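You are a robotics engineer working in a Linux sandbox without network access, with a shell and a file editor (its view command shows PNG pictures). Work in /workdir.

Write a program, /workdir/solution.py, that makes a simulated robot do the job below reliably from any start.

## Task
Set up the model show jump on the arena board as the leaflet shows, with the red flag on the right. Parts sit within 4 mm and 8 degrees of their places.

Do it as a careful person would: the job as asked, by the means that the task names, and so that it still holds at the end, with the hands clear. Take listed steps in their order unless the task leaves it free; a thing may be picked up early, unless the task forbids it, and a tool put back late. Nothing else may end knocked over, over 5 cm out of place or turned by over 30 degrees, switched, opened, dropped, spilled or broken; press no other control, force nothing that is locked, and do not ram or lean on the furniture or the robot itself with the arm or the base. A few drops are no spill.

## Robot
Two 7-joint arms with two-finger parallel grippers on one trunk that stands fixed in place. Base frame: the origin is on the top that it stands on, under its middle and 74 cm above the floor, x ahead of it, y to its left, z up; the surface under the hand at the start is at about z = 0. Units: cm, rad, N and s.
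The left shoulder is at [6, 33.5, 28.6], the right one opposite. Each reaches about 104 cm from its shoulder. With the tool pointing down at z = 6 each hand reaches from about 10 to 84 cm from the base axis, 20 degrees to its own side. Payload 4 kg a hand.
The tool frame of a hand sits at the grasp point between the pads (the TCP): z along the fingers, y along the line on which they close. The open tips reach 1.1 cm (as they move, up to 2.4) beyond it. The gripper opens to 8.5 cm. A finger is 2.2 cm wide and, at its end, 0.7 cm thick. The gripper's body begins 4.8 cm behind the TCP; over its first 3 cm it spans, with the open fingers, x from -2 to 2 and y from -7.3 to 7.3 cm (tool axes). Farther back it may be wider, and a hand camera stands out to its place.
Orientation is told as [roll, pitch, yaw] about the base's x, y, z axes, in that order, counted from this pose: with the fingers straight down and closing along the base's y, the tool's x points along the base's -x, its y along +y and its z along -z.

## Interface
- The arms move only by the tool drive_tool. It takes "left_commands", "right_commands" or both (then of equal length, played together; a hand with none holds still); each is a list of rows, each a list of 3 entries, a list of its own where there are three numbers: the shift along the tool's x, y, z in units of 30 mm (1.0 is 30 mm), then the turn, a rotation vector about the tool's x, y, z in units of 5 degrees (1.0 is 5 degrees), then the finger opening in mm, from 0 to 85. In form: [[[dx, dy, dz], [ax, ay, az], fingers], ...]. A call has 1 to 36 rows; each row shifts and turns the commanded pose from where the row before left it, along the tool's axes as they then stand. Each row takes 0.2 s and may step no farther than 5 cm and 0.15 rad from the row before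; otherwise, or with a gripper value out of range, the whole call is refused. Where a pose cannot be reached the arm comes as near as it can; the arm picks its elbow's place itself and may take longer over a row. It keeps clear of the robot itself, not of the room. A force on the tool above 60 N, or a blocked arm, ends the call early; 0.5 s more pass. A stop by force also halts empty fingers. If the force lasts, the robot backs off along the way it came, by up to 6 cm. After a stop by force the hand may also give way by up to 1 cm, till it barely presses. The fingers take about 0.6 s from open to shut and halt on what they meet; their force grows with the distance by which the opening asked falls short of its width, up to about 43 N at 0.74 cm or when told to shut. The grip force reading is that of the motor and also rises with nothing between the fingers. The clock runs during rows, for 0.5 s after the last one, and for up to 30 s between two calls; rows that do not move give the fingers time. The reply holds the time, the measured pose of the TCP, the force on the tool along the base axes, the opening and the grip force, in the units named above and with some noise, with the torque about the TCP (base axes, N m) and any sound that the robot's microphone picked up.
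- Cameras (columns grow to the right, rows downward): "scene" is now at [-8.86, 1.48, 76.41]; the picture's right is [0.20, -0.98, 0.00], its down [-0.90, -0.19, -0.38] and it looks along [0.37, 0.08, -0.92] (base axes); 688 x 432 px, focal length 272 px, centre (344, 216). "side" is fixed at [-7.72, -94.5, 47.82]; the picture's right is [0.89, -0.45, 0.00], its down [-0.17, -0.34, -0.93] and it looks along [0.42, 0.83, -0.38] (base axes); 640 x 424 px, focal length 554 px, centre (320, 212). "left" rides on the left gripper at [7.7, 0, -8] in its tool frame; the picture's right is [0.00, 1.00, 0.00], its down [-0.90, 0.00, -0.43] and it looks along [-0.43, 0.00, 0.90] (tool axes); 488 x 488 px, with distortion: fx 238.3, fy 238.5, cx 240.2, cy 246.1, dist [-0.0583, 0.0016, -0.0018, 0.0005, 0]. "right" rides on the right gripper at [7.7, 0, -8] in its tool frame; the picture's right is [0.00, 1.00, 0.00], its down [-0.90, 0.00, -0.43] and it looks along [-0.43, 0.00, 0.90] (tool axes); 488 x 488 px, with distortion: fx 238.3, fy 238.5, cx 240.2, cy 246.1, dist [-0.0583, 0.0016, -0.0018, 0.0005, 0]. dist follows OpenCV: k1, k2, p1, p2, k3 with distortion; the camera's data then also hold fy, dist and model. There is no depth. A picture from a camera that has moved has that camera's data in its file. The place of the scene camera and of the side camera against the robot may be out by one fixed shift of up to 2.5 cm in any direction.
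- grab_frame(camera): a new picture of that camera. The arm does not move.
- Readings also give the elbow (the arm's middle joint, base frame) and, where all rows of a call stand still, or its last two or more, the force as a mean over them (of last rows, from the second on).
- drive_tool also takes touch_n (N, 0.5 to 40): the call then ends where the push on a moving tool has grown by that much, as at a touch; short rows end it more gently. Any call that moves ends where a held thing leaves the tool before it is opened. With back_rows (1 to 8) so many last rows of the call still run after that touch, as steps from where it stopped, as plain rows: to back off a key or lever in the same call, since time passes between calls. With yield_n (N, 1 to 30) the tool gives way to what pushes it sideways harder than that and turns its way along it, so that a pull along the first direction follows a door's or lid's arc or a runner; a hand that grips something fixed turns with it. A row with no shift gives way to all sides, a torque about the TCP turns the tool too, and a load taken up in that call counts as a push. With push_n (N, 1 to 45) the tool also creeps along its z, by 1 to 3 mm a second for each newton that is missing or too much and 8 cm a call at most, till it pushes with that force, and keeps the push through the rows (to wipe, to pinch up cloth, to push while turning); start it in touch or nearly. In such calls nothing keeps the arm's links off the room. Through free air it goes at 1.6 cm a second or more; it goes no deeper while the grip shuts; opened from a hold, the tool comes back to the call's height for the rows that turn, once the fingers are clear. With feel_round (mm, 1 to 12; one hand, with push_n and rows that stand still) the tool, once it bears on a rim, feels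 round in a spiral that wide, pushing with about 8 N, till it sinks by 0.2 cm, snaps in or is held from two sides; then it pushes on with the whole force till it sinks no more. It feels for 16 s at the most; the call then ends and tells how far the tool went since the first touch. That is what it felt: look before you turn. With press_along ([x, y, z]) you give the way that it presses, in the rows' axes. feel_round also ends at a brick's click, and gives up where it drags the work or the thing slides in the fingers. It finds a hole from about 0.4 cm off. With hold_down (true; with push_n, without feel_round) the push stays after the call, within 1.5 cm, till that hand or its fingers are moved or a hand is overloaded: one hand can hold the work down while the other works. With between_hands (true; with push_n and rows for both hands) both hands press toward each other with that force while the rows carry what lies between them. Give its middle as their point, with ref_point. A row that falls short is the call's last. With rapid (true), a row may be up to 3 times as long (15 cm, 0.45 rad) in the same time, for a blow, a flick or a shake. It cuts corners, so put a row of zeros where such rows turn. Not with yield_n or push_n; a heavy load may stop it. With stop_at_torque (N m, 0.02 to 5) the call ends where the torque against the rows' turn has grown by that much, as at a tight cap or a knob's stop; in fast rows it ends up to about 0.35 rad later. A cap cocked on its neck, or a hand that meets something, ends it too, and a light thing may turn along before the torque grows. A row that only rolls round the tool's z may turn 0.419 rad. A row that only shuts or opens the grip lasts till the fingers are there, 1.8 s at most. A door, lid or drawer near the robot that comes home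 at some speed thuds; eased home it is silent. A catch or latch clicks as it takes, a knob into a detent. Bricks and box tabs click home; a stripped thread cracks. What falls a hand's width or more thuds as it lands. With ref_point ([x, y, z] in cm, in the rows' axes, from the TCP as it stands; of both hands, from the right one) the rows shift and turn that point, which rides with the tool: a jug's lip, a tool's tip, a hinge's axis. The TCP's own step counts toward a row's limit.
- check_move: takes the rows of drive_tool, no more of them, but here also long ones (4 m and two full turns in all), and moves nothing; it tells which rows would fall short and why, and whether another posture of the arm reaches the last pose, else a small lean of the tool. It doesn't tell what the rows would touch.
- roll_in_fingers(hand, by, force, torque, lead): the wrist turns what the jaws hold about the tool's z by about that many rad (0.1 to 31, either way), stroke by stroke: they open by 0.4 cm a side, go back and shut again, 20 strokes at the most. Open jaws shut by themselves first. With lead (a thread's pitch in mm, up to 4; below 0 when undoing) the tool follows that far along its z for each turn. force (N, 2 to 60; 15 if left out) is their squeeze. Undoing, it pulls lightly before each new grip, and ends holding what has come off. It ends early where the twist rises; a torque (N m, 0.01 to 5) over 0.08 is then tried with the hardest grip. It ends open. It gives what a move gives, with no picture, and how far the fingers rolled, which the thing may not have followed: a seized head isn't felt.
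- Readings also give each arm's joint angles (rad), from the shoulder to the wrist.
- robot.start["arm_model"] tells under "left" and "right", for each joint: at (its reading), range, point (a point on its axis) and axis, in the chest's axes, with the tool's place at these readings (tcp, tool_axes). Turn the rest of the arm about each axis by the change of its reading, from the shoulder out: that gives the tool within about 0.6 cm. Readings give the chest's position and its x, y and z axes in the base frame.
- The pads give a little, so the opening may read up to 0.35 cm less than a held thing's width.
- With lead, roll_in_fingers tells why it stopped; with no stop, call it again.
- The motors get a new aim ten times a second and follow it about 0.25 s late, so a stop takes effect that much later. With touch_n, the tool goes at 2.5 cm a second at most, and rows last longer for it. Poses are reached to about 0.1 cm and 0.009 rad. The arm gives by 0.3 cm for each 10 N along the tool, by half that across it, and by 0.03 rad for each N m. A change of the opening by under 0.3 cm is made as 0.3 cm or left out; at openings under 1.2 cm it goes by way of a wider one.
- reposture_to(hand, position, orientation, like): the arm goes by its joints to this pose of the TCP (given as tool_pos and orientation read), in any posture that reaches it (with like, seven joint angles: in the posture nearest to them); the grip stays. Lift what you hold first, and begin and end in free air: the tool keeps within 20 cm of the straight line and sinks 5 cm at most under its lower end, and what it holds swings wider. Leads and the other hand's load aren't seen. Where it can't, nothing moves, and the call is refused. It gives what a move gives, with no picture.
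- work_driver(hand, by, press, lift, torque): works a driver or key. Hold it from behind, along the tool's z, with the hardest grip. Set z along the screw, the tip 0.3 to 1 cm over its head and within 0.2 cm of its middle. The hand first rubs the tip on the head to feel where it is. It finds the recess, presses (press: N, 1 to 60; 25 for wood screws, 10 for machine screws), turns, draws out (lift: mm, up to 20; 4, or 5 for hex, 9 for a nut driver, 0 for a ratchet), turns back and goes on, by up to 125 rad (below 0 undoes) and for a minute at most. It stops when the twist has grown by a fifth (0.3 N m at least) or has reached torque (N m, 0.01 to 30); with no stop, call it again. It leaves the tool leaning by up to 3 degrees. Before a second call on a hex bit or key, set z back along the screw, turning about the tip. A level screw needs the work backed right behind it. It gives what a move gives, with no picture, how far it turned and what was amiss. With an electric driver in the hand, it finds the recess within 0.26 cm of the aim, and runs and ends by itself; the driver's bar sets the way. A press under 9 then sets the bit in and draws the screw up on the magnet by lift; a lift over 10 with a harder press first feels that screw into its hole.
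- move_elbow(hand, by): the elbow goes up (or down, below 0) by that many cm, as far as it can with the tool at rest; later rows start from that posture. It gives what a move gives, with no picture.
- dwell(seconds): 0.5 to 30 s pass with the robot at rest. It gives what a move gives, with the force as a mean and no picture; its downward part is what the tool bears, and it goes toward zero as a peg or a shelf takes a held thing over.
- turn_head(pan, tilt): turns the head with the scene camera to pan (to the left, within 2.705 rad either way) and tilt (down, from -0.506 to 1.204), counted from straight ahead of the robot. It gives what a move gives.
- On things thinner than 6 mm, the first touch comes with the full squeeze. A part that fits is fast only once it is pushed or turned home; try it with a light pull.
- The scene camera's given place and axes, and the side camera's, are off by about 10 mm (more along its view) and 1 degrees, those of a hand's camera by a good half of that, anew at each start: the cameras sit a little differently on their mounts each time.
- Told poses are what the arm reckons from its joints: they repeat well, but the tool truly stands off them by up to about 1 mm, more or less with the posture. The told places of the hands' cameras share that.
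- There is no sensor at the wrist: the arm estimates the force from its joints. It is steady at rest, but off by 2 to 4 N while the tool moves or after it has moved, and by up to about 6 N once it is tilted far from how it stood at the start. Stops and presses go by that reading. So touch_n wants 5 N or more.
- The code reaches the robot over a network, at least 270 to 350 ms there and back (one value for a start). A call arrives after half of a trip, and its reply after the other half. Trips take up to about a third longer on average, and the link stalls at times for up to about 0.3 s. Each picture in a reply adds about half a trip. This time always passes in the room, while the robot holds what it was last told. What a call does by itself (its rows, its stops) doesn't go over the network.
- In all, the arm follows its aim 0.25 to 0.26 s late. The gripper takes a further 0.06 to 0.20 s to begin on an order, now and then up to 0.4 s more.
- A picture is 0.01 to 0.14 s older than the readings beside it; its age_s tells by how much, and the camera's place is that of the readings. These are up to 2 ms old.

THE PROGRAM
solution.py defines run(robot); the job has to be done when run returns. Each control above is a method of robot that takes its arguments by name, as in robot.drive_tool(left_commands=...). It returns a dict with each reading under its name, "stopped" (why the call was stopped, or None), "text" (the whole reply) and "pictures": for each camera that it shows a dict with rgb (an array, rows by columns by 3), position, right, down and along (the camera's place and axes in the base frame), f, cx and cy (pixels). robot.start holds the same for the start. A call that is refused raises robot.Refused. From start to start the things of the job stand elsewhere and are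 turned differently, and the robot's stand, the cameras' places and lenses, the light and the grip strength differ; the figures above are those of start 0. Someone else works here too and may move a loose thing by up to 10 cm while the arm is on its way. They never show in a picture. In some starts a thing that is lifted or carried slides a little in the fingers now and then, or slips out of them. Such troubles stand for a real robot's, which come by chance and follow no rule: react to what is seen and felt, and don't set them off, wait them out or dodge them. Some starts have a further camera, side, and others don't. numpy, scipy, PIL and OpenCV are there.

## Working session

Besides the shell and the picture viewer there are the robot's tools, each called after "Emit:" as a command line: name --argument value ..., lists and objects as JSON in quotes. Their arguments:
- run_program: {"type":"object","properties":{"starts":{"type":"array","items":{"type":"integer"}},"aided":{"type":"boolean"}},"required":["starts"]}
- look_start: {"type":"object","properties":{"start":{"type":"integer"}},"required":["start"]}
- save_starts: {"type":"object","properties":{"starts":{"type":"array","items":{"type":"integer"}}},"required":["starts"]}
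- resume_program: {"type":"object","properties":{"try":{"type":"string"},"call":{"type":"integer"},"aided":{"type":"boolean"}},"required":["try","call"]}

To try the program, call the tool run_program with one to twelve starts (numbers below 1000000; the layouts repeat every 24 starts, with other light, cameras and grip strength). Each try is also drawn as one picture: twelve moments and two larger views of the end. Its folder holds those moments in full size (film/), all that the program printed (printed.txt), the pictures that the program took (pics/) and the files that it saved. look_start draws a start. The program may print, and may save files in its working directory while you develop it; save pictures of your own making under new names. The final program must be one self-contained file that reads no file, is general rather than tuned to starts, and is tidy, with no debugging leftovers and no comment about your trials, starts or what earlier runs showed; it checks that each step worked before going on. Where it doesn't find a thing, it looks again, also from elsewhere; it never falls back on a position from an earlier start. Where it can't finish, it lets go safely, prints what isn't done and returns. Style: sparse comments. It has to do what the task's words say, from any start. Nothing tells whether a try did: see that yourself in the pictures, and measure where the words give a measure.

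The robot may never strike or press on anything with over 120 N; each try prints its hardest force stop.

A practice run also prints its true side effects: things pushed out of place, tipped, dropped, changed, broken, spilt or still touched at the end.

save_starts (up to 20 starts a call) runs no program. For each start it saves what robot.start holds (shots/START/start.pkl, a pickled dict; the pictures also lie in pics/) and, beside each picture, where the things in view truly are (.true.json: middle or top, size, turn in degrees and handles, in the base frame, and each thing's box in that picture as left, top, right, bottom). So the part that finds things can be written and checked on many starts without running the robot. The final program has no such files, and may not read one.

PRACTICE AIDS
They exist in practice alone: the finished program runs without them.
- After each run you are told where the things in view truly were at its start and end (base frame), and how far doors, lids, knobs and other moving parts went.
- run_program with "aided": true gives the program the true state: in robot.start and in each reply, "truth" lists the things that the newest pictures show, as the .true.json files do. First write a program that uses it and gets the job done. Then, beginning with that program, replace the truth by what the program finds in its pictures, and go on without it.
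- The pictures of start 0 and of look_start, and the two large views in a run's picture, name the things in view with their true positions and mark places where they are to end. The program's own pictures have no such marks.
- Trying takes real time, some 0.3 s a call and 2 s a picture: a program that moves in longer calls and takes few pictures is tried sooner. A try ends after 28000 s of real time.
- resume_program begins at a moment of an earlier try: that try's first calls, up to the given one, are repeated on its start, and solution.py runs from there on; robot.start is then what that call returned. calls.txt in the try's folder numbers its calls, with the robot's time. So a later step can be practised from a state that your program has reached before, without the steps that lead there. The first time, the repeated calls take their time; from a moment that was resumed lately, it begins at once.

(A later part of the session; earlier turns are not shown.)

View /workdir/v/m0.png

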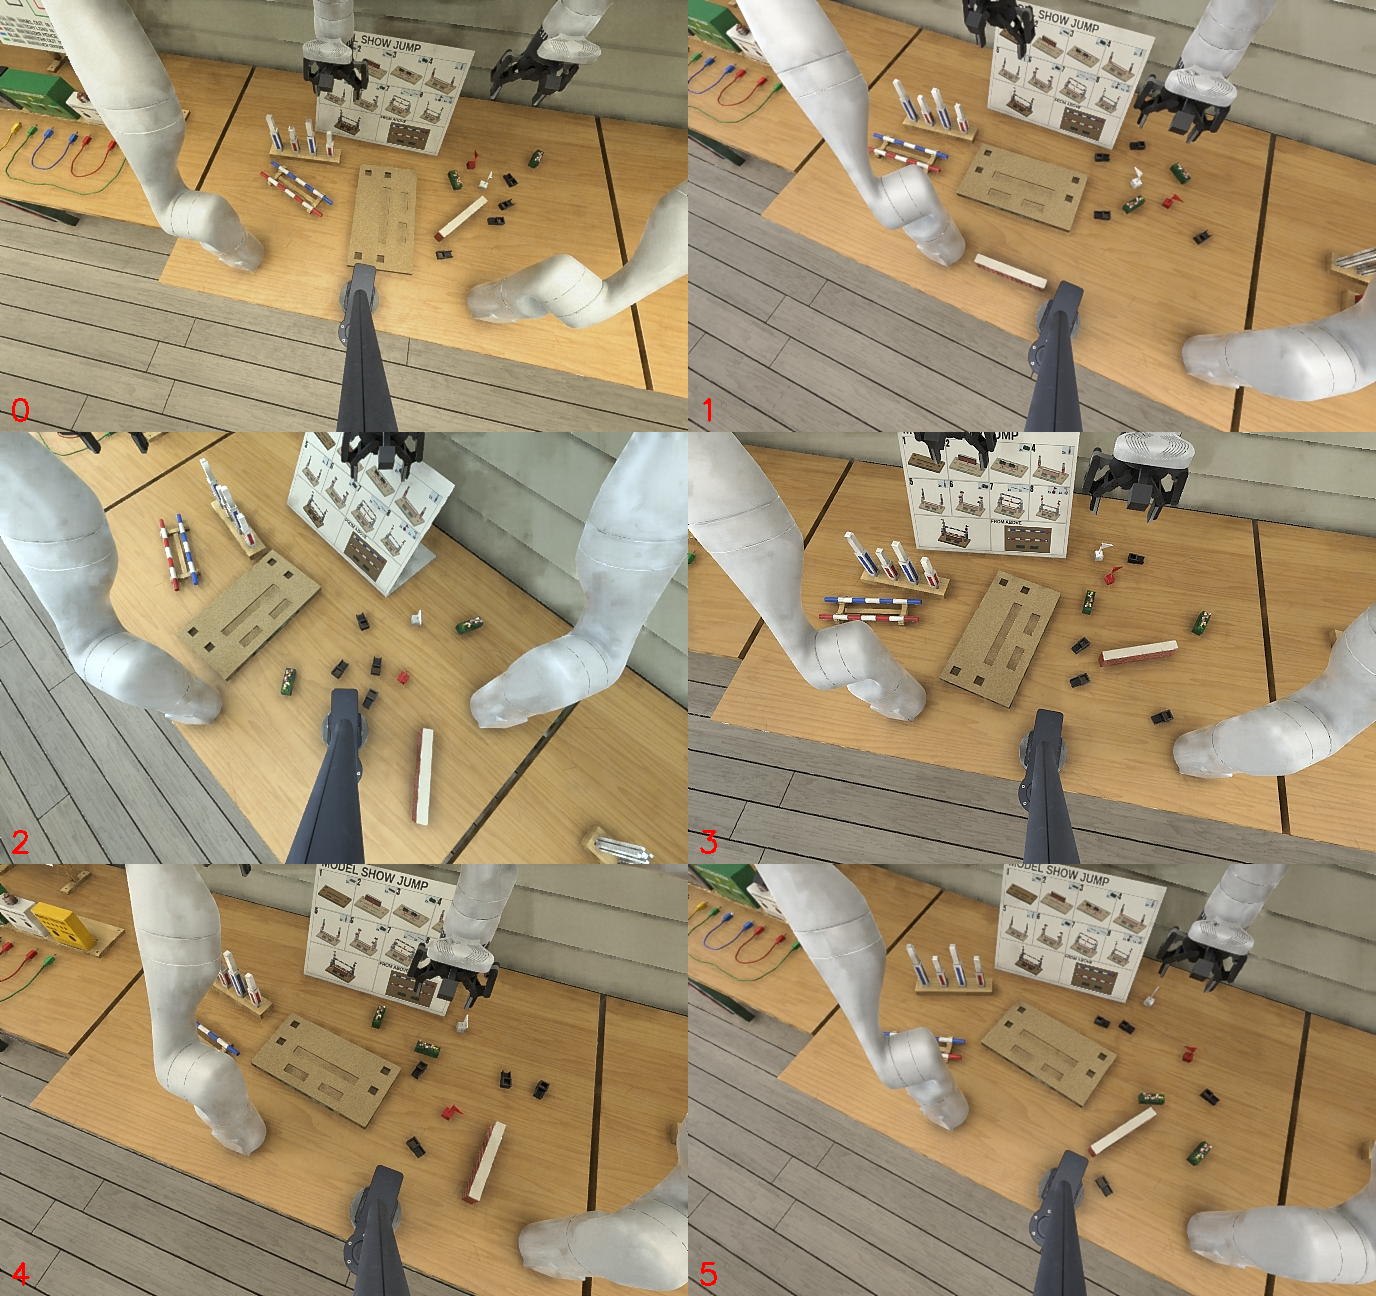

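View /workdir/v/m2.png

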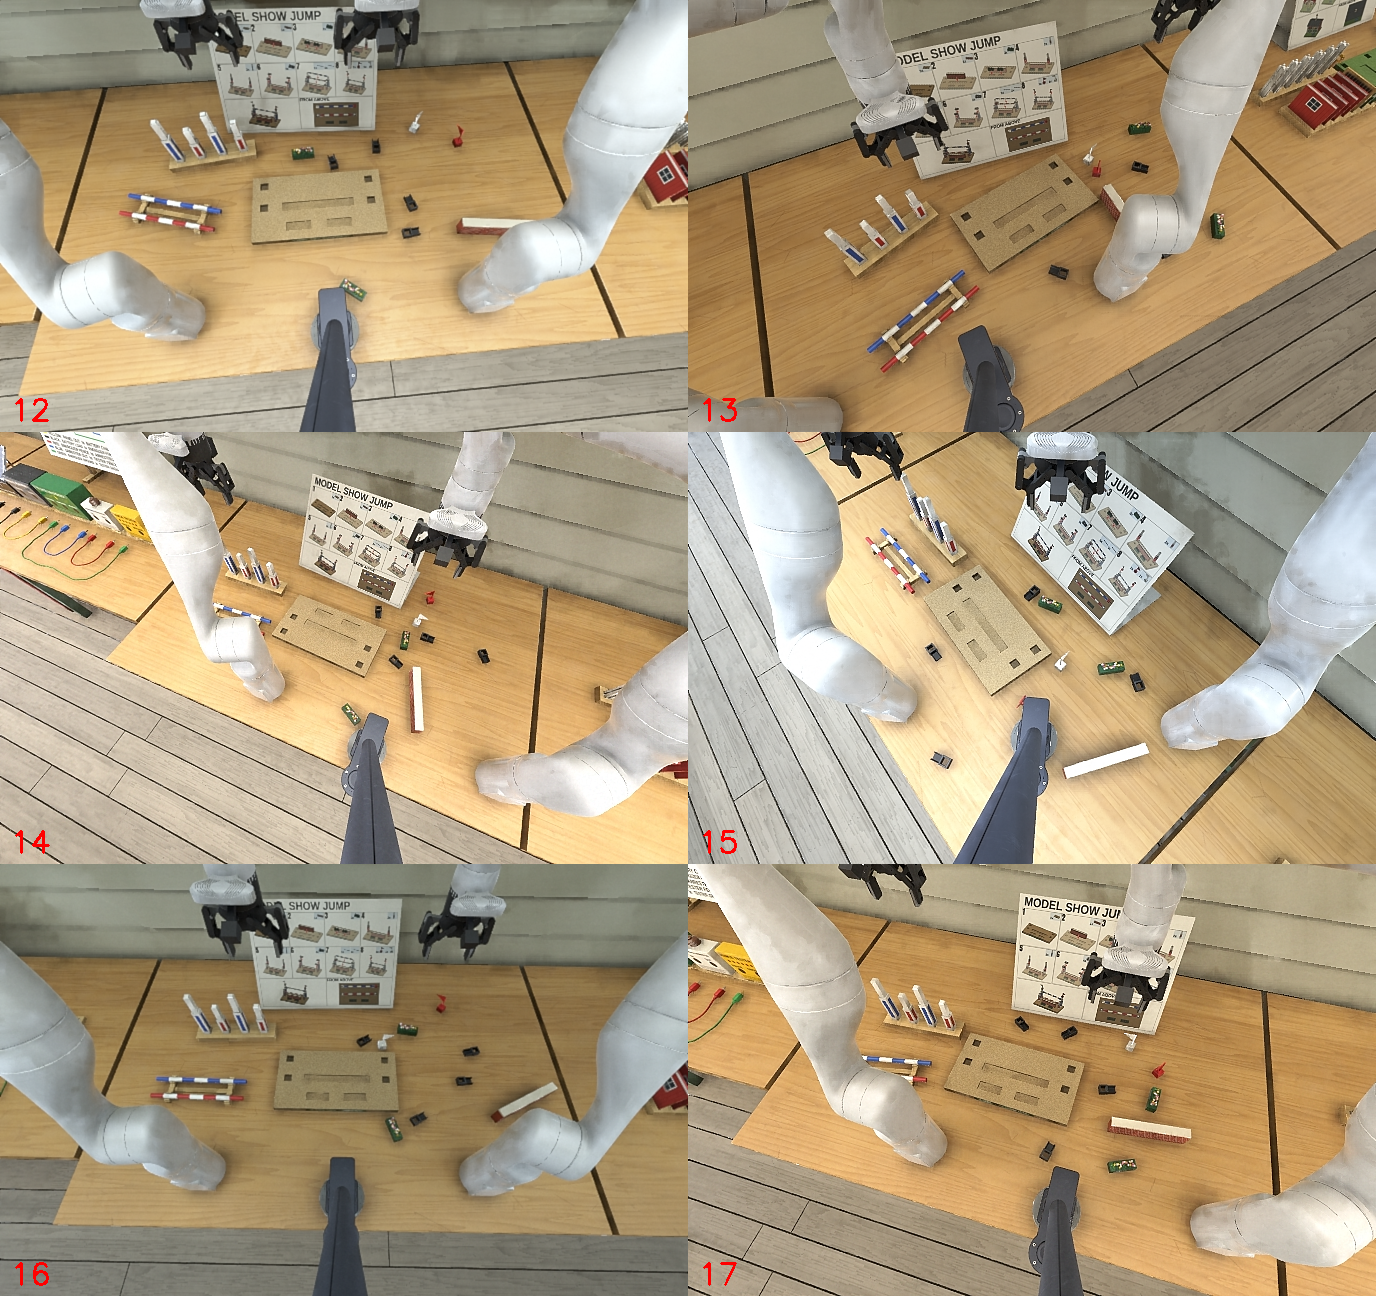

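Emit:
look_start --start 2

```text
clock: 0.0
left_tool_pos: [48.76, 43.4, 31.59]
left_orientation: [0.0, 0.0, 0.004]
left_contact_force: [0.0, 0.0, 0.0]
left_torque: [0.0, 0.0, 0.0]
left_grip_width: 8.51
left_grasp_force: 0.0
left_joint angles: [0.445, 0.44, 1.061, 1.47, -0.382, 1.456, -2.527]
left_elbow: [23.01, 25.79, 66.41]
right_tool_pos: [45.55, -6.38, 28.1]
right_orientation: [0.0, 0.0, 0.0]
right_contact_force: [0.0, 0.0, 0.0]
right_torque: [0.0, 0.0, 0.0]
right_grip_width: 8.51
right_grasp_force: 0.0
right_joint angles: [0.391, 0.443, -0.309, 1.395, 0.136, 1.323, 2.435]
right_elbow: [22.82, -26.68, 66.71]
chest position: [-0.0, -0.01, 28.59]
chest axes: [[1.0, 0.0002, 0.0], [-0.0002, 1.0, 0.0], [0.0, 0.0, 1.0]]
head pan, tilt: [0.017, 1.175]
pictures: runs/003_start2/pics/000_scene.png, runs/003_start2/pics/000_right.png, runs/003_start2/pics/000_left.png, runs/003_start2/pics/000_side.png
```

```bash
cd /workdir; python3 -c "
import pickle,cv2,numpy as np
d=pickle.load(open('shots/16/start.pkl','rb'))
p=d['pictures']
a=cv2.resize(p['left']['rgb'][::-1,::-1,::-1],None,fx=1.5,fy=1.5,interpolation=cv2.INTER_CUBIC)
b=cv2.resize(p['right']['rgb'][::-1,::-1,::-1],None,fx=1.5,fy=1.5,interpolation=cv2.INTER_CUBIC)
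c=cv2.resize(p['side']['rgb'][...,::-1],(1464,970),interpolation=cv2.INTER_CUBIC)
cv2.imwrite('v/a.png',np.vstack([np.hstack([a,b]),c]))
print({k:v for k,v in p['side'].items() if k!='rgb'})
print({k:v for k,v in p['scene'].items() if k!='rgb'})
"
```

```text
{'position': array([22.3 , 93.41, 33.42]), 'right': array([-0.9923, -0.1236,  0.    ]), 'down': array([-0.0364,  0.2924, -0.9556]), 'along': array([ 0.1181, -0.9483, -0.2947]), 'f': 525.5, 'cx': 320.0, 'cy': 212.0, 'age_s': 0.075}
{'position': array([-7.53e+00,  3.00e-02,  7.73e+01]), 'right': array([ 0.0037, -1.    ,  0.    ]), 'down': array([-0.8757, -0.0032, -0.4829]), 'along': array([ 0.4829,  0.0018, -0.8757]), 'f': 306.5, 'cx': 344.0, 'cy': 216.0, 'age_s': 0.038}
```

View /workdir/v/a.png

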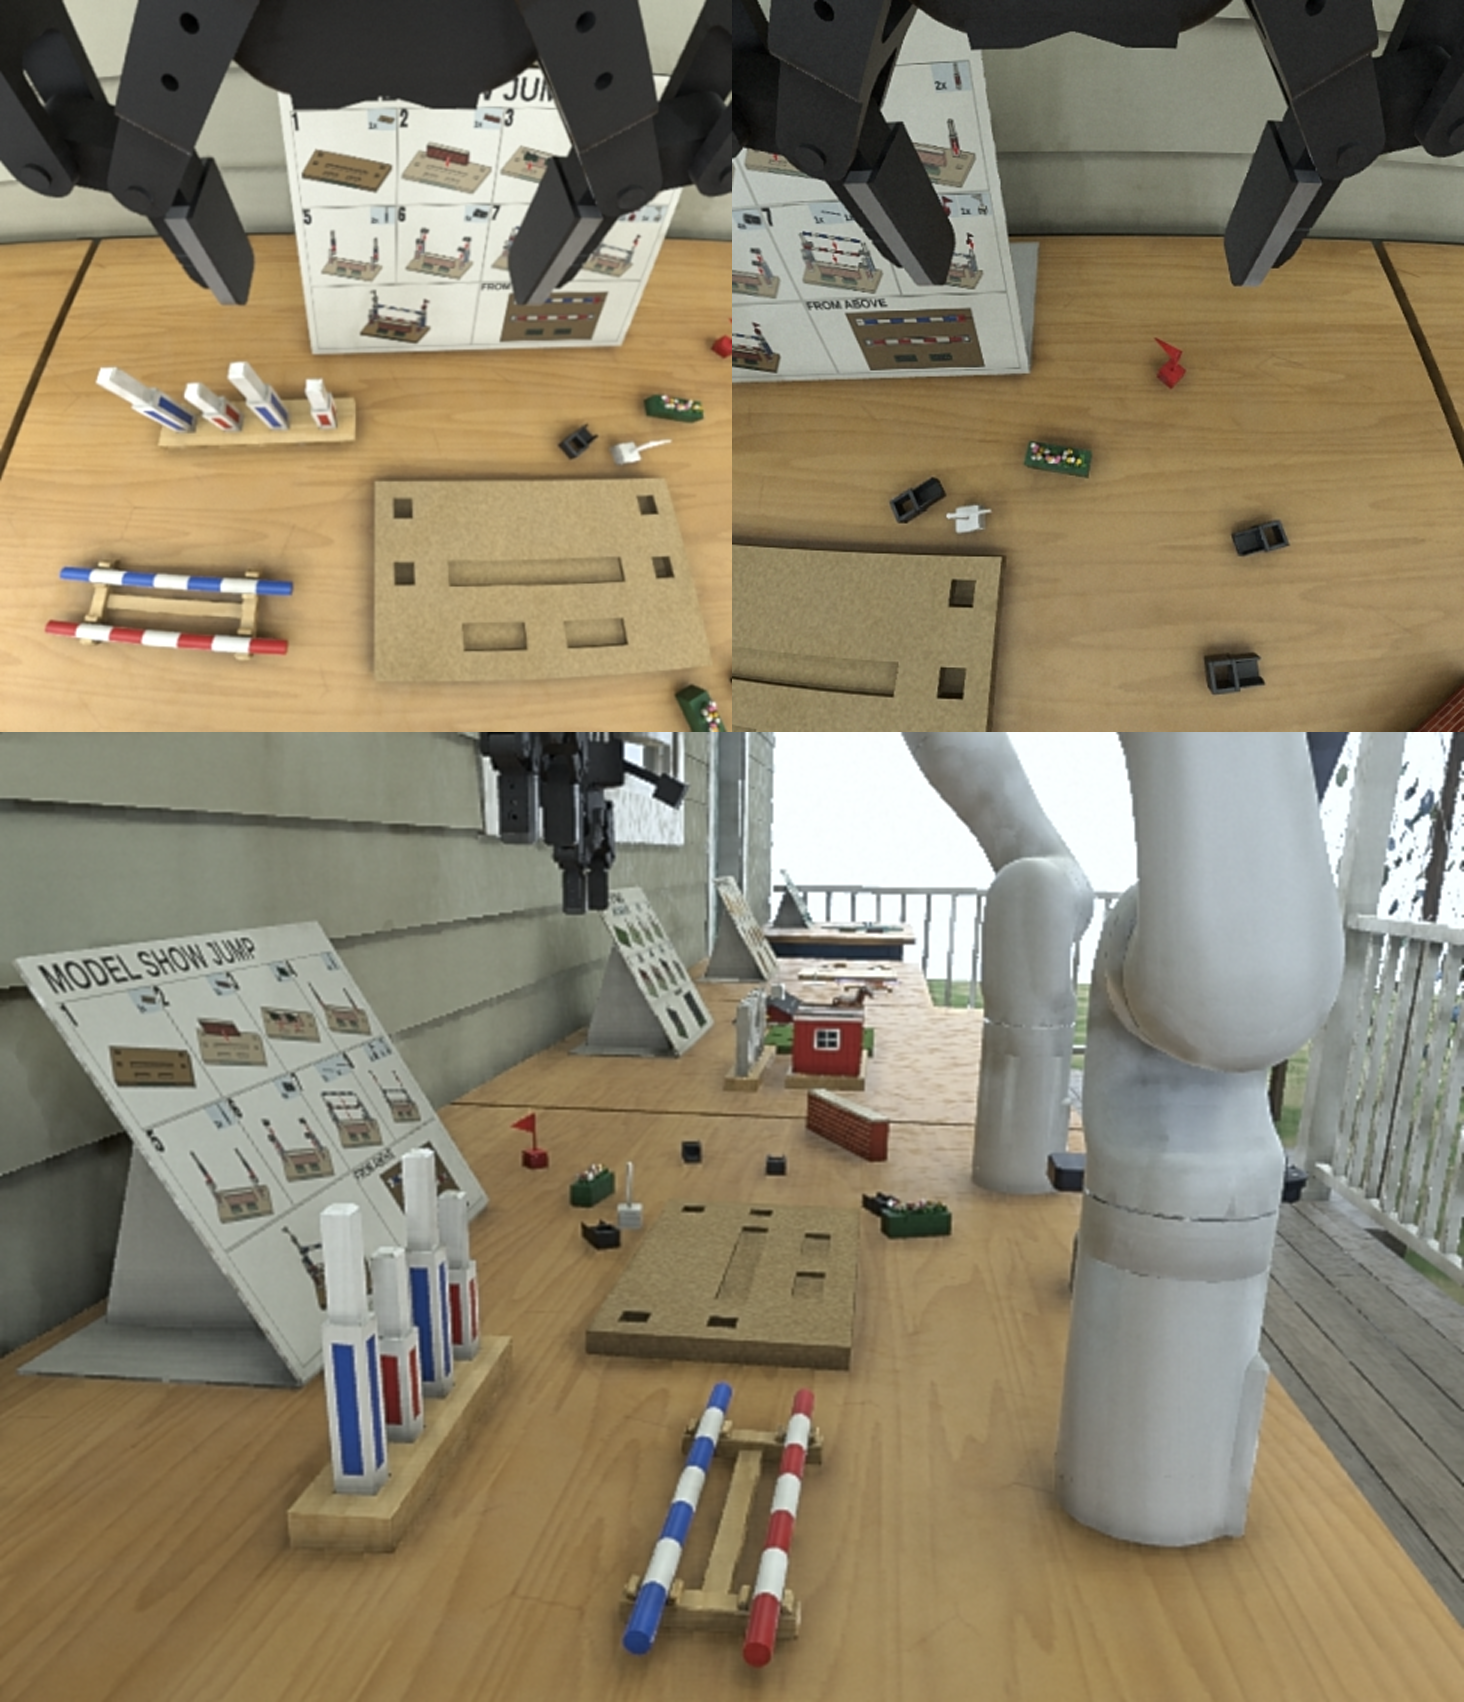

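```bash
cd /workdir; mkdir -p src; cat > src/explore_base.py <<'E'
import numpy as np, cv2, pickle
from scipy.spatial.transform import Rotation as Rot

R0 = np.diag([-1.0, 1.0, -1.0])
CAM = np.array([7.7, 0, -8.0])

def rot_of(rpy):
    return Rot.from_euler('xyz', rpy).as_matrix() @ R0

def rpy_of(R):
    return Rot.from_matrix(R @ R0.T).as_euler('xyz')

class Bot:
    def __init__(s, robot):
        s.r = robot
        s.last = robot.start
        s.grip = {'left': 85.0, 'right': 85.0}
        s.log = []
    def pose(s, h):
        return np.array(s.last[h + '_tool_pos'], float), rot_of(s.last[h + '_orientation'])
    def rows(s, h, p, R, step=4.0, ang=0.13, grip=None, start=None):
        p0, Ra = start or s.pose(h)
        rv = Rot.from_matrix(Ra.T @ R).as_rotvec()
        n = int(max(1, np.ceil(np.linalg.norm(p - p0) / step), np.ceil(np.linalg.norm(rv) / ang)))
        g = s.grip[h] if grip is None else grip
        out = []
        for i in range(n):
            Ri = Ra @ Rot.from_rotvec(rv * i / n).as_matrix()
            out.append([(Ri.T @ (p - p0) / n / 3).tolist(), (np.degrees(rv / n) / 5).tolist(), g])
        return out
    def go(s, h, p, R, grip=None, step=4.0, **kw):
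        p = np.array(p, float)
        rows = s.rows(h, p, R, grip=grip, step=step)
        if grip is not None: s.grip[h] = grip
        while rows:
            s.last = s.r.drive_tool(**{h + '_commands': rows[:36]}, **kw)
            rows = rows[36:]
            if s.last['stopped']: print('STOP', s.last['stopped']); break
        q, Q = s.pose(h)
        print('go', h, np.round(p, 2), 'err', np.round(q - p, 2), np.round(np.degrees(Rot.from_matrix(Q @ R.T).as_rotvec()), 2), list(s.last.get('pictures', {})), s.last['clock'])
        return s.last
    def snap(s, cam, name):
        r = s.r.grab_frame(camera=cam)
        s.log.append((name, r))
        return r['pictures'][cam]
    def save(s, name='log.pkl'):
        pickle.dump(s.log, open(name, 'wb'))

def ray(pic, uv):
    uv = np.array(uv, float).reshape(-1, 2)
    K = np.array([[pic['f'], 0, pic['cx']], [0, pic.get('fy', pic['f']), pic['cy']], [0, 0, 1]])
    n = cv2.undistortPoints(uv.reshape(-1, 1, 2), K, np.array(pic.get('dist', np.zeros(5)), float)).reshape(-1, 2)
    return n[:, :1] * pic['right'] + n[:, 1:] * pic['down'] + pic['along']

def hit(pic, uv, z):
    d = ray(pic, uv)
    return pic['position'] + d * ((z - pic['position'][2]) / d[:, 2:])
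E
python3 -c "
exec(open('src/explore_base.py').read())
d=pickle.load(open('shots/16/start.pkl','rb'))
p=d['pictures']
def L(x,y): return (487-x/1.5,487-y/1.5)
print(hit(p['left'],[L(311,354),L(624,346)],0))
print(hit(p['scene'],[(258,145),(394,144)],0))
# top corners by triangulation scene / side
def tri(ps,uvs):
    A=np.zeros((3,3));b=np.zeros(3)
    for q,uv in zip(ps,uvs):
        r=ray(q,uv)[0];r/=np.linalg.norm(r);M=np.eye(3)-np.outer(r,r);A+=M;b+=M@q['position']
    return np.linalg.solve(A,b)
print(tri([p['scene'],p['side']],[(403,34),(320/2.2875,(922-732)/2.2875)]))
"
```

```text
[[ 55.79287259  26.05831375   0.        ]
 [ 57.07149228 -16.96359144   0.        ]]
[[ 61.76291958  28.68248284   0.        ]
 [ 62.3623656  -16.25425607   0.        ]]
[ 75.16131231 -15.84349033  27.56102044]
```

```bash
cd /workdir; cat src/explore_base.py > solution.py; cat >> solution.py <<'E'

def cam_pose(target, dist, pitch, yaw=0.0, up=0.2):
    """tool pose whose camera sees target at dist, a bit off centre, away from the fingers"""
    R = rot_of([0, -np.radians(pitch), np.radians(yaw)])
    along = R @ np.array([-0.433, 0, 0.901]); down = R @ np.array([-0.901, 0, -0.433])
    c = np.array(target) - dist * (along - up * down)
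    return c - R @ CAM, R

def run(robot):
    b = Bot(robot)
    b.go('right', [45, -38, 30], R0)
    org = np.array([56.5, 4.5, 0]); upv = np.array([0.5, 0, 0.866])
    i = 0
    b.go('left', [45, 12, 32], rot_of([0, -0.6, 0]))
    for s, ys in ((23.5, (16, 5.4, -5.4, -16)), (14, (-16, -5.4, 5.4, 13)), (5.5, (8, -9))):
        for y in ys:
            p, R = cam_pose(org + upv * s + [0, y, 0], 15.0, 34)
            b.go('left', p, R)
            b.snap('left', f'leaf{i}'); i += 1
    b.go('left', [42, 5, 30], R0)
    b.go('left', [36, 34, 30], R0)
    b.snap('left', 'rack')
    for name, t, d, pitch, yaw in (('std', (46.5, 32, 8), 22, 40, 0), ('std2', (46.5, 32, 8), 22, 10, 0), ('pole', (27, 39, 2), 20, -20, 0), ('board', (31, 2, 1.8), 22, -20, 0)):
        p, R = cam_pose(t, d, pitch, yaw)
        b.go('left', p + [0, 0, 8], R); b.go('left', p, R); b.snap('left', name); b.go('left', p + [0, 0, 8], R)
    b.go('left', [36, 34, 30], R0)
    for name, t, d, pitch, yaw in (('cup', (41.3, -37.2, 0.8), 14, 0, 0), ('cup2', (41.3, -37.2, 0.8), 14, -22, 0), ('cup3', (41.3, -37.2, 0.8), 14, 10, 80), ('cup4', (41.3, -37.2, 0.8), 14, 10, -80),
                                   ('flag', (58.2, -29.8, 3), 16, 25, -40), ('flagw', (43.2, -12.1, 3), 16, 20, 0), ('planter', (48.4, -18.9, 2), 15, 10, 0), ('wall', (24.5, -47.5, 3), 18, 0, 20)):
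        p, R = cam_pose(t, d, pitch, yaw)
        b.go('right', p + [0, 0, 8], R); b.go('right', p, R); b.snap('right', name); b.go('right', p + [0, 0, 8], R)
    print(b.last['text'])
    b.save()
E
```

```text
(no output)
```

Emit:
run_program --starts '[16]' --aided true

```text
start 16: the program ran to its end; ended at 106 s after 74 calls; force stops 0; side effects: none; picture: runs/004_start16/film.png
truly, at the start (base frame, cm): arena board middle [31.0, 2.0, 0.9], turned -90.0 degrees; short standard middle [46.5, 35.2, 6.6], turned -88.0 degrees; jump cup middle [20.1, -19.8, 0.8], turned -61.0 degrees; short standard middle [46.9, 24.0, 6.6], turned -88.0 degrees; jump cup middle [44.6, -5.9, 0.8], turned -56.0 degrees; red striped pole middle [24.7, 39.0, 1.8], turned -91.0 degrees; tall standard middle [46.2, 40.8, 8.6], turned -88.0 degrees; jump cup middle [41.3, -37.2, 0.8], turned 103.0 degrees; tall standard middle [46.7, 29.6, 8.6], turned -88.0 degrees; jump cup middle [31.5, -33.7, 0.8], turned -86.0 degrees; blue striped pole middle [29.7, 39.0, 1.8], turned -91.0 degrees; brick wall middle [24.5, -47.5, 2.5], turned 117.0 degrees; flower planter middle [16.9, -13.0, 1.6], turned -160.0 degrees; white flag middle [43.2, -12.1, 3.0], turned -80.0 degrees; flower planter middle [48.4, -18.9, 1.6], turned -99.0 degrees; red flag middle [58.2, -29.8, 3.0], turned 46.0 degrees
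truly, at the end (base frame, cm): arena board middle [31.0, 2.0, 0.9], turned -90.0 degrees; short standard middle [46.5, 35.2, 6.6], turned -88.0 degrees; jump cup middle [20.1, -19.8, 0.8], turned -61.0 degrees; short standard middle [46.9, 24.0, 6.6], turned -88.0 degrees; jump cup middle [44.6, -5.9, 0.8], turned -56.0 degrees; red striped pole middle [24.7, 39.0, 1.8], turned -91.0 degrees; tall standard middle [46.2, 40.8, 8.6], turned -88.0 degrees; jump cup middle [41.3, -37.2, 0.8], turned 103.0 degrees; tall standard middle [46.7, 29.6, 8.6], turned -88.0 degrees; jump cup middle [31.5, -33.7, 0.8], turned -86.0 degrees; blue striped pole middle [29.7, 39.0, 1.8], turned -91.0 degrees; brick wall middle [24.5, -47.5, 2.5], turned 117.0 degrees; flower planter middle [16.9, -13.0, 1.6], turned -160.0 degrees; white flag middle [43.2, -12.1, 3.0], turned -80.0 degrees; flower planter middle [48.4, -18.9, 1.6], turned -99.0 degrees; red flag middle [58.2, -29.8, 3.0], turned 46.0 degrees
.63 -0.27] [] 67.4
go right [ 47.34 -37.2    4.64] err [ 0.19 -0.03  0.04] [-0.27  0.    0.34] [] 68.6
go right [ 47.34 -37.2   12.64] err [-0.09  0.    0.11] [ 0.27 -0.51 -0.22] [] 70.5
go right [ 41.84 -34.16  15.26] err [ 0.6  -0.36 -0.43] [-2.8   3.21 -9.46] [] 73.6
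go right [ 41.84 -34.16   7.26] err [ 0.38 -0.12  6.69] [-2.67  2.85 -8.47] [] 74.6
go right [ 41.84 -34.16  15.26] err [ 0.29 -0.12 -1.19] [-2.67  2.85 -8.47] [] 76.1
go right [ 41.84 -40.24  15.26] err [-0.07  0.11 -0.05] [ 0.27 -0.35  0.08] [] 81.2
go right [ 41.84 -40.24   7.26] err [ 0.01 -0.05 -0.01] [-0.23  0.13  0.16] [] 82.6
go right [ 41.84 -40.24  15.26] err [-0.04  0.01  0.12] [ 0.33 -0.06  0.21] [] 84.4
go right [ 58.21 -29.81  19.62] err [ 0.05 -0.06 -0.11] [-0.33  0.01 -0.46] [] 86.6
go right [ 58.21 -29.81  11.62] err [ 0.09  0.07 -0.05] [ 0.09 -0.05  0.06] [] 87.9
go right [ 58.21 -29.81  19.62] err [-0.03 -0.1   0.08] [ 0.28  0.01 -0.01] [] 89.9
go right [ 43.97 -12.1   19.58] err [-0.11  0.09 -0.11] [-0.27 -0.51  0.02] [] 92.0
go right [ 43.97 -12.1   11.58] err [-0.06 -0.1  -0.07] [-0.22  0.18 -0.08] [] 93.3
go right [ 43.97 -12.1   19.58] err [ 0.09 -0.06  0.05] [0.11 0.12 0.04] [] 95.3
go right [ 51.07 -18.9   17.39] err [-0.02 -0.01 -0.09] [0.17 0.2  0.32] [] 96.7
go right [ 51.07 -18.9    9.39] err [-0.03  0.07 -0.01] [-0.11 -0.03 -0.25] [] 98.0
go right [ 51.07 -18.9   17.39] err [ 0.   -0.01  0.1 ] [ 0.   -0.2   0.17] [] 99.9
go right [ 27.46 -46.42  20.78] err [ 0.02 -0.06 -0.01] [ 0.27  0.1  -0.12] [] 102.8
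go right [ 27.46 -46.42  12.78] err [-0.05  0.02 -0.01] [ 0.02  0.44 -0.  ] [] 104.0
go right [ 27.46 -46.42  20.78] err [-0.02  0.04  0.03] [ 0.03 -0.42 -0.  ] [] 106.0
clock: 106.0
left_tool_pos: [36.09, 34.05, 29.98]
left_orientation: [-0.002, 0.0, 0.0]
left_contact_force: [0.8, -0.9, 1.0]
left_torque: [-0.01, -0.01, -0.05]
left_grip_width: 8.53
left_grasp_force: 0.0
left_joint angles: [-1.312, 0.384, -1.66, 1.854, 0.391, 1.34, 2.695]
left_elbow: [8.7, 48.01, 67.8]
right_tool_pos: [27.44, -46.38, 20.81]
right_orientation: [-0.002, -0.007, 0.349]
right_contact_force: [0.2, -2.0, 0.3]
right_torque: [0.29, 0.04, -0.17]
right_grip_width: 8.53
right_grasp_force: 0.1
right_joint angles: [-1.426, 1.196, -2.176, 2.196, 0.906, 1.784, 2.529]
right_elbow: [10.1, -71.8, 44.51]
right joints allow a turn about the tool's z of: [6.283, -0.698]
chest position: [0.0, 0.01, 28.57]
chest axes: [[1.0, 0.0, 0.0], [0.0, 1.0, 0.0], [0.0, 0.0, 1.0]]
head pan, tilt: [0.003, 1.066]
```

```bash
cd /workdir; ls runs/004_start16 runs/004_start16/pics | head -80; cat runs/004_start16/printed.txt | head -60; head -20 runs/004_start16/calls.txt
```

```text
runs/004_start16:
calls.txt
film
film.png
log.pkl
pics
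printed.txt
solution.py

runs/004_start16/pics:
000_left.json
000_left.png
000_right.json
000_right.png
000_scene.json
000_scene.png
000_side.json
000_side.png
005_left.json
005_left.png
007_left.json
007_left.png
009_left.json
009_left.png
012_left.json
012_left.png
014_left.json
014_left.png
017_left.json
017_left.png
019_left.json
019_left.png
021_left.json
021_left.png
024_left.json
024_left.png
026_left.json
026_left.png
030_left.json
030_left.png
034_left.json
034_left.png
039_left.json
039_left.png
044_left.json
044_left.png
049_left.json
049_left.png
055_right.json
055_right.png
060_right.json
060_right.png
065_right.json
065_right.png
070_right.json
070_right.png
075_right.json
075_right.png
080_right.json
080_right.png
085_right.json
085_right.png
090_right.json
090_right.png
go right [ 45. -38.  30.] err [-0.06  0.01  0.02] [ 0.11 -0.11  0.  ] [] 1.6
go left [45. 12. 32.] err [-0.03  0.02  0.08] [-0.09  0.17 -0.18] [] 3.4
go left [67.68 20.5  28.19] err [-0.02 -0.02  0.03] [ 0.   -0.21  0.4 ] [] 6.5
go left [67.68  9.9  28.19] err [0.02 0.16 0.01] [-0.19 -0.32 -0.13] [] 9.2
go left [67.68 -0.9  28.19] err [-0.07 -0.1  -0.13] [ 0.43  0.19 -0.11] [] 11.4
go left [ 67.68 -11.5   28.19] err [0.01 0.05 0.03] [0.05 0.08 0.03] [] 13.3
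go left [ 62.93 -11.5   19.96] err [ 0.04 -0.14 -0.05] [0.   0.02 0.  ] [] 16.1
go left [62.93 -0.9  19.96] err [0.05 0.09 0.02] [-0.19 -0.09 -0.13] [] 17.9
go left [62.93  9.9  19.96] err [-0.03 -0.04  0.  ] [-0.19 -0.09 -0.24] [] 19.8
go left [62.93 17.5  19.96] err [-0.11  0.05  0.02] [-0.09 -0.03  0.22] [] 21.6
go left [58.68 12.5  12.6 ] err [-0.05 -0.02  0.01] [0.48 0.31 0.32] [] 23.7
go left [58.68 -4.5  12.6 ] err [0.06 0.06 0.19] [-0.19 -0.09  0.04] [] 26.8
go left [42.  5. 30.] err [ 0.07  0.06 -0.16] [-0.11  0.   -0.4 ] [] 30.3
go left [36. 34. 30.] err [-0.14 -0.09  0.1 ] [0. 0. 0.] [] 33.8
go left [39.31 32.   27.89] err [ 0.03 -0.06 -0.01] [ 0.13 -0.22  0.11] [] 36.6
go left [39.31 32.   19.89] err [0.02 0.01 4.49] [0.18 0.24 0.15] [] 38.3
go left [39.31 32.   27.89] err [ 0.03 -0.01  0.04] [ 0.09 -0.34  0.19] [] 39.9
go left [46.22 32.   29.89] err [0.08 0.04 0.  ] [-0.4   0.32  0.05] [] 41.8
go left [46.22 32.   21.89] err [-0.06  0.02 -0.04] [ 0.28 -0.2  -0.41] [] 43.5
go left [46.22 32.   29.89] err [ 0.02 -0.03  0.02] [-0.34 -0.03  0.05] [] 45.5
go left [33.5  39.   20.14] err [-0.08  0.04  0.04] [-0.    0.28  0.11] [] 47.3
go left [33.5  39.   12.14] err [ 0.05  0.06 -0.02] [ 0.22 -0.    0.04] [] 48.8
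go left [33.5  39.   20.14] err [0.03 0.03 0.05] [ 0.22 -0.23  0.04] [] 50.8
go left [37.7   2.   21.97] err [-0.12  0.05  0.18] [-0.11 -0.    0.1 ] [] 54.4
go left [37.7   2.   13.97] err [-0.01 -0.02 -0.07] [0.   0.11 0.  ] [] 55.9
go left [37.7   2.   21.97] err [ 0.02 -0.07 -0.07] [0.   0.11 0.  ] [] 58.5
go left [36. 34. 30.] err [ 0.08  0.08 -0.02] [-0.23 -0.11 -0.63] [] 61.1
go right [ 45.46 -37.2   14.63] err [ 0.07  0.06 -0.12] [ 0.    0.11 -0.11] [] 62.9
go right [ 45.46 -37.2    6.63] err [ 0.05 -0.01  0.1 ] [ 0.   -0.17  0.4 ] [] 64.1
go right [ 45.46 -37.2   14.63] err [-0.04 -0.09  0.04] [-0.11 -0.4  -0.06] [] 65.8
go right [ 47.34 -37.2   12.64] err [-0.12  0.07 -0.14] [ 0.37  0.63 -0.27] [] 67.4
go right [ 47.34 -37.2    4.64] err [ 0.19 -0.03  0.04] [-0.27  0.    0.34] [] 68.6
go right [ 47.34 -37.2   12.64] err [-0.09  0.    0.11] [ 0.27 -0.51 -0.22] [] 70.5
go right [ 41.84 -34.16  15.26] err [ 0.6  -0.36 -0.43] [-2.8   3.21 -9.46] [] 73.6
go right [ 41.84 -34.16   7.26] err [ 0.38 -0.12  6.69] [-2.67  2.85 -8.47] [] 74.6
go right [ 41.84 -34.16  15.26] err [ 0.29 -0.12 -1.19] [-2.67  2.85 -8.47] [] 76.1
go right [ 41.84 -40.24  15.26] err [-0.07  0.11 -0.05] [ 0.27 -0.35  0.08] [] 81.2
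go right [ 41.84 -40.24   7.26] err [ 0.01 -0.05 -0.01] [-0.23  0.13  0.16] [] 82.6
go right [ 41.84 -40.24  15.26] err [-0.04  0.01  0.12] [ 0.33 -0.06  0.21] [] 84.4
go right [ 58.21 -29.81  19.62] err [ 0.05 -0.06 -0.11] [-0.33  0.01 -0.46] [] 86.6
go right [ 58.21 -29.81  11.62] err [ 0.09  0.07 -0.05] [ 0.09 -0.05  0.06] [] 87.9
go right [ 58.21 -29.81  19.62] err [-0.03 -0.1   0.08] [ 0.28  0.01 -0.01] [] 89.9
go right [ 43.97 -12.1   19.58] err [-0.11  0.09 -0.11] [-0.27 -0.51  0.02] [] 92.0
go right [ 43.97 -12.1   11.58] err [-0.06 -0.1  -0.07] [-0.22  0.18 -0.08] [] 93.3
go right [ 43.97 -12.1   19.58] err [ 0.09 -0.06  0.05] [0.11 0.12 0.04] [] 95.3
go right [ 51.07 -18.9   17.39] err [-0.02 -0.01 -0.09] [0.17 0.2  0.32] [] 96.7
go right [ 51.07 -18.9    9.39] err [-0.03  0.07 -0.01] [-0.11 -0.03 -0.25] [] 98.0
go right [ 51.07 -18.9   17.39] err [ 0.   -0.01  0.1 ] [ 0.   -0.2   0.17] [] 99.9
go right [ 27.46 -46.42  20.78] err [ 0.02 -0.06 -0.01] [ 0.27  0.1  -0.12] [] 102.8
go right [ 27.46 -46.42  12.78] err [-0.05  0.02 -0.01] [ 0.02  0.44 -0.  ] [] 104.0
go right [ 27.46 -46.42  20.78] err [-0.02  0.04  0.03] [ 0.03 -0.42 -0.  ] [] 106.0
clock: 106.0
left_tool_pos: [36.09, 34.05, 29.98]
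left_orientation: [-0.002, 0.0, 0.0]
left_contact_force: [0.8, -0.9, 1.0]
left_torque: [-0.01, -0.01, -0.05]
left_grip_width: 8.53
left_grasp_force: 0.0
left_joint angles: [-1.312, 0.384, -1.66, 1.854, 0.391, 1.34, 2.695]
left_elbow: [8.7, 48.01, 67.8]
1 1.6 s drive_tool
2 3.4 s drive_tool
3 6.5 s drive_tool
4 6.9 s grab_frame
5 9.2 s drive_tool
6 9.6 s grab_frame
7 11.4 s drive_tool
8 11.7 s grab_frame
9 13.3 s drive_tool
10 13.7 s grab_frame
11 16.1 s drive_tool
12 16.4 s grab_frame
13 17.9 s drive_tool
14 18.2 s grab_frame
15 19.8 s drive_tool
16 20.1 s grab_frame
17 21.6 s drive_tool
18 21.9 s grab_frame
19 23.7 s drive_tool
20 24.1 s grab_frame
```

```bash
cd /workdir; python3 -c "
import pickle,cv2,numpy as np
L=pickle.load(open('runs/004_start16/log.pkl','rb'))
D={n:list(r['pictures'].values())[0] for n,r in L}
print(L[0][1].keys())
def crop(n):
    im=D[n]['rgb'][::-1,::-1,::-1]
    return cv2.resize(im[170:420,120:370],None,fx=2.4,fy=2.4,interpolation=cv2.INTER_CUBIC)
cv2.imwrite('v/a.png',np.vstack([np.hstack([crop('leaf%d'%i) for i in r]) for r in ((0,1,2),(3,7,6))]))
cv2.imwrite('v/b.png',np.vstack([np.hstack([crop('leaf%d'%i) for i in r]) for r in ((5,4),(8,9))]))
"
```

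```text
dict_keys(['stopped', 'text', 'taken', 'truth', 'pictures'])
```

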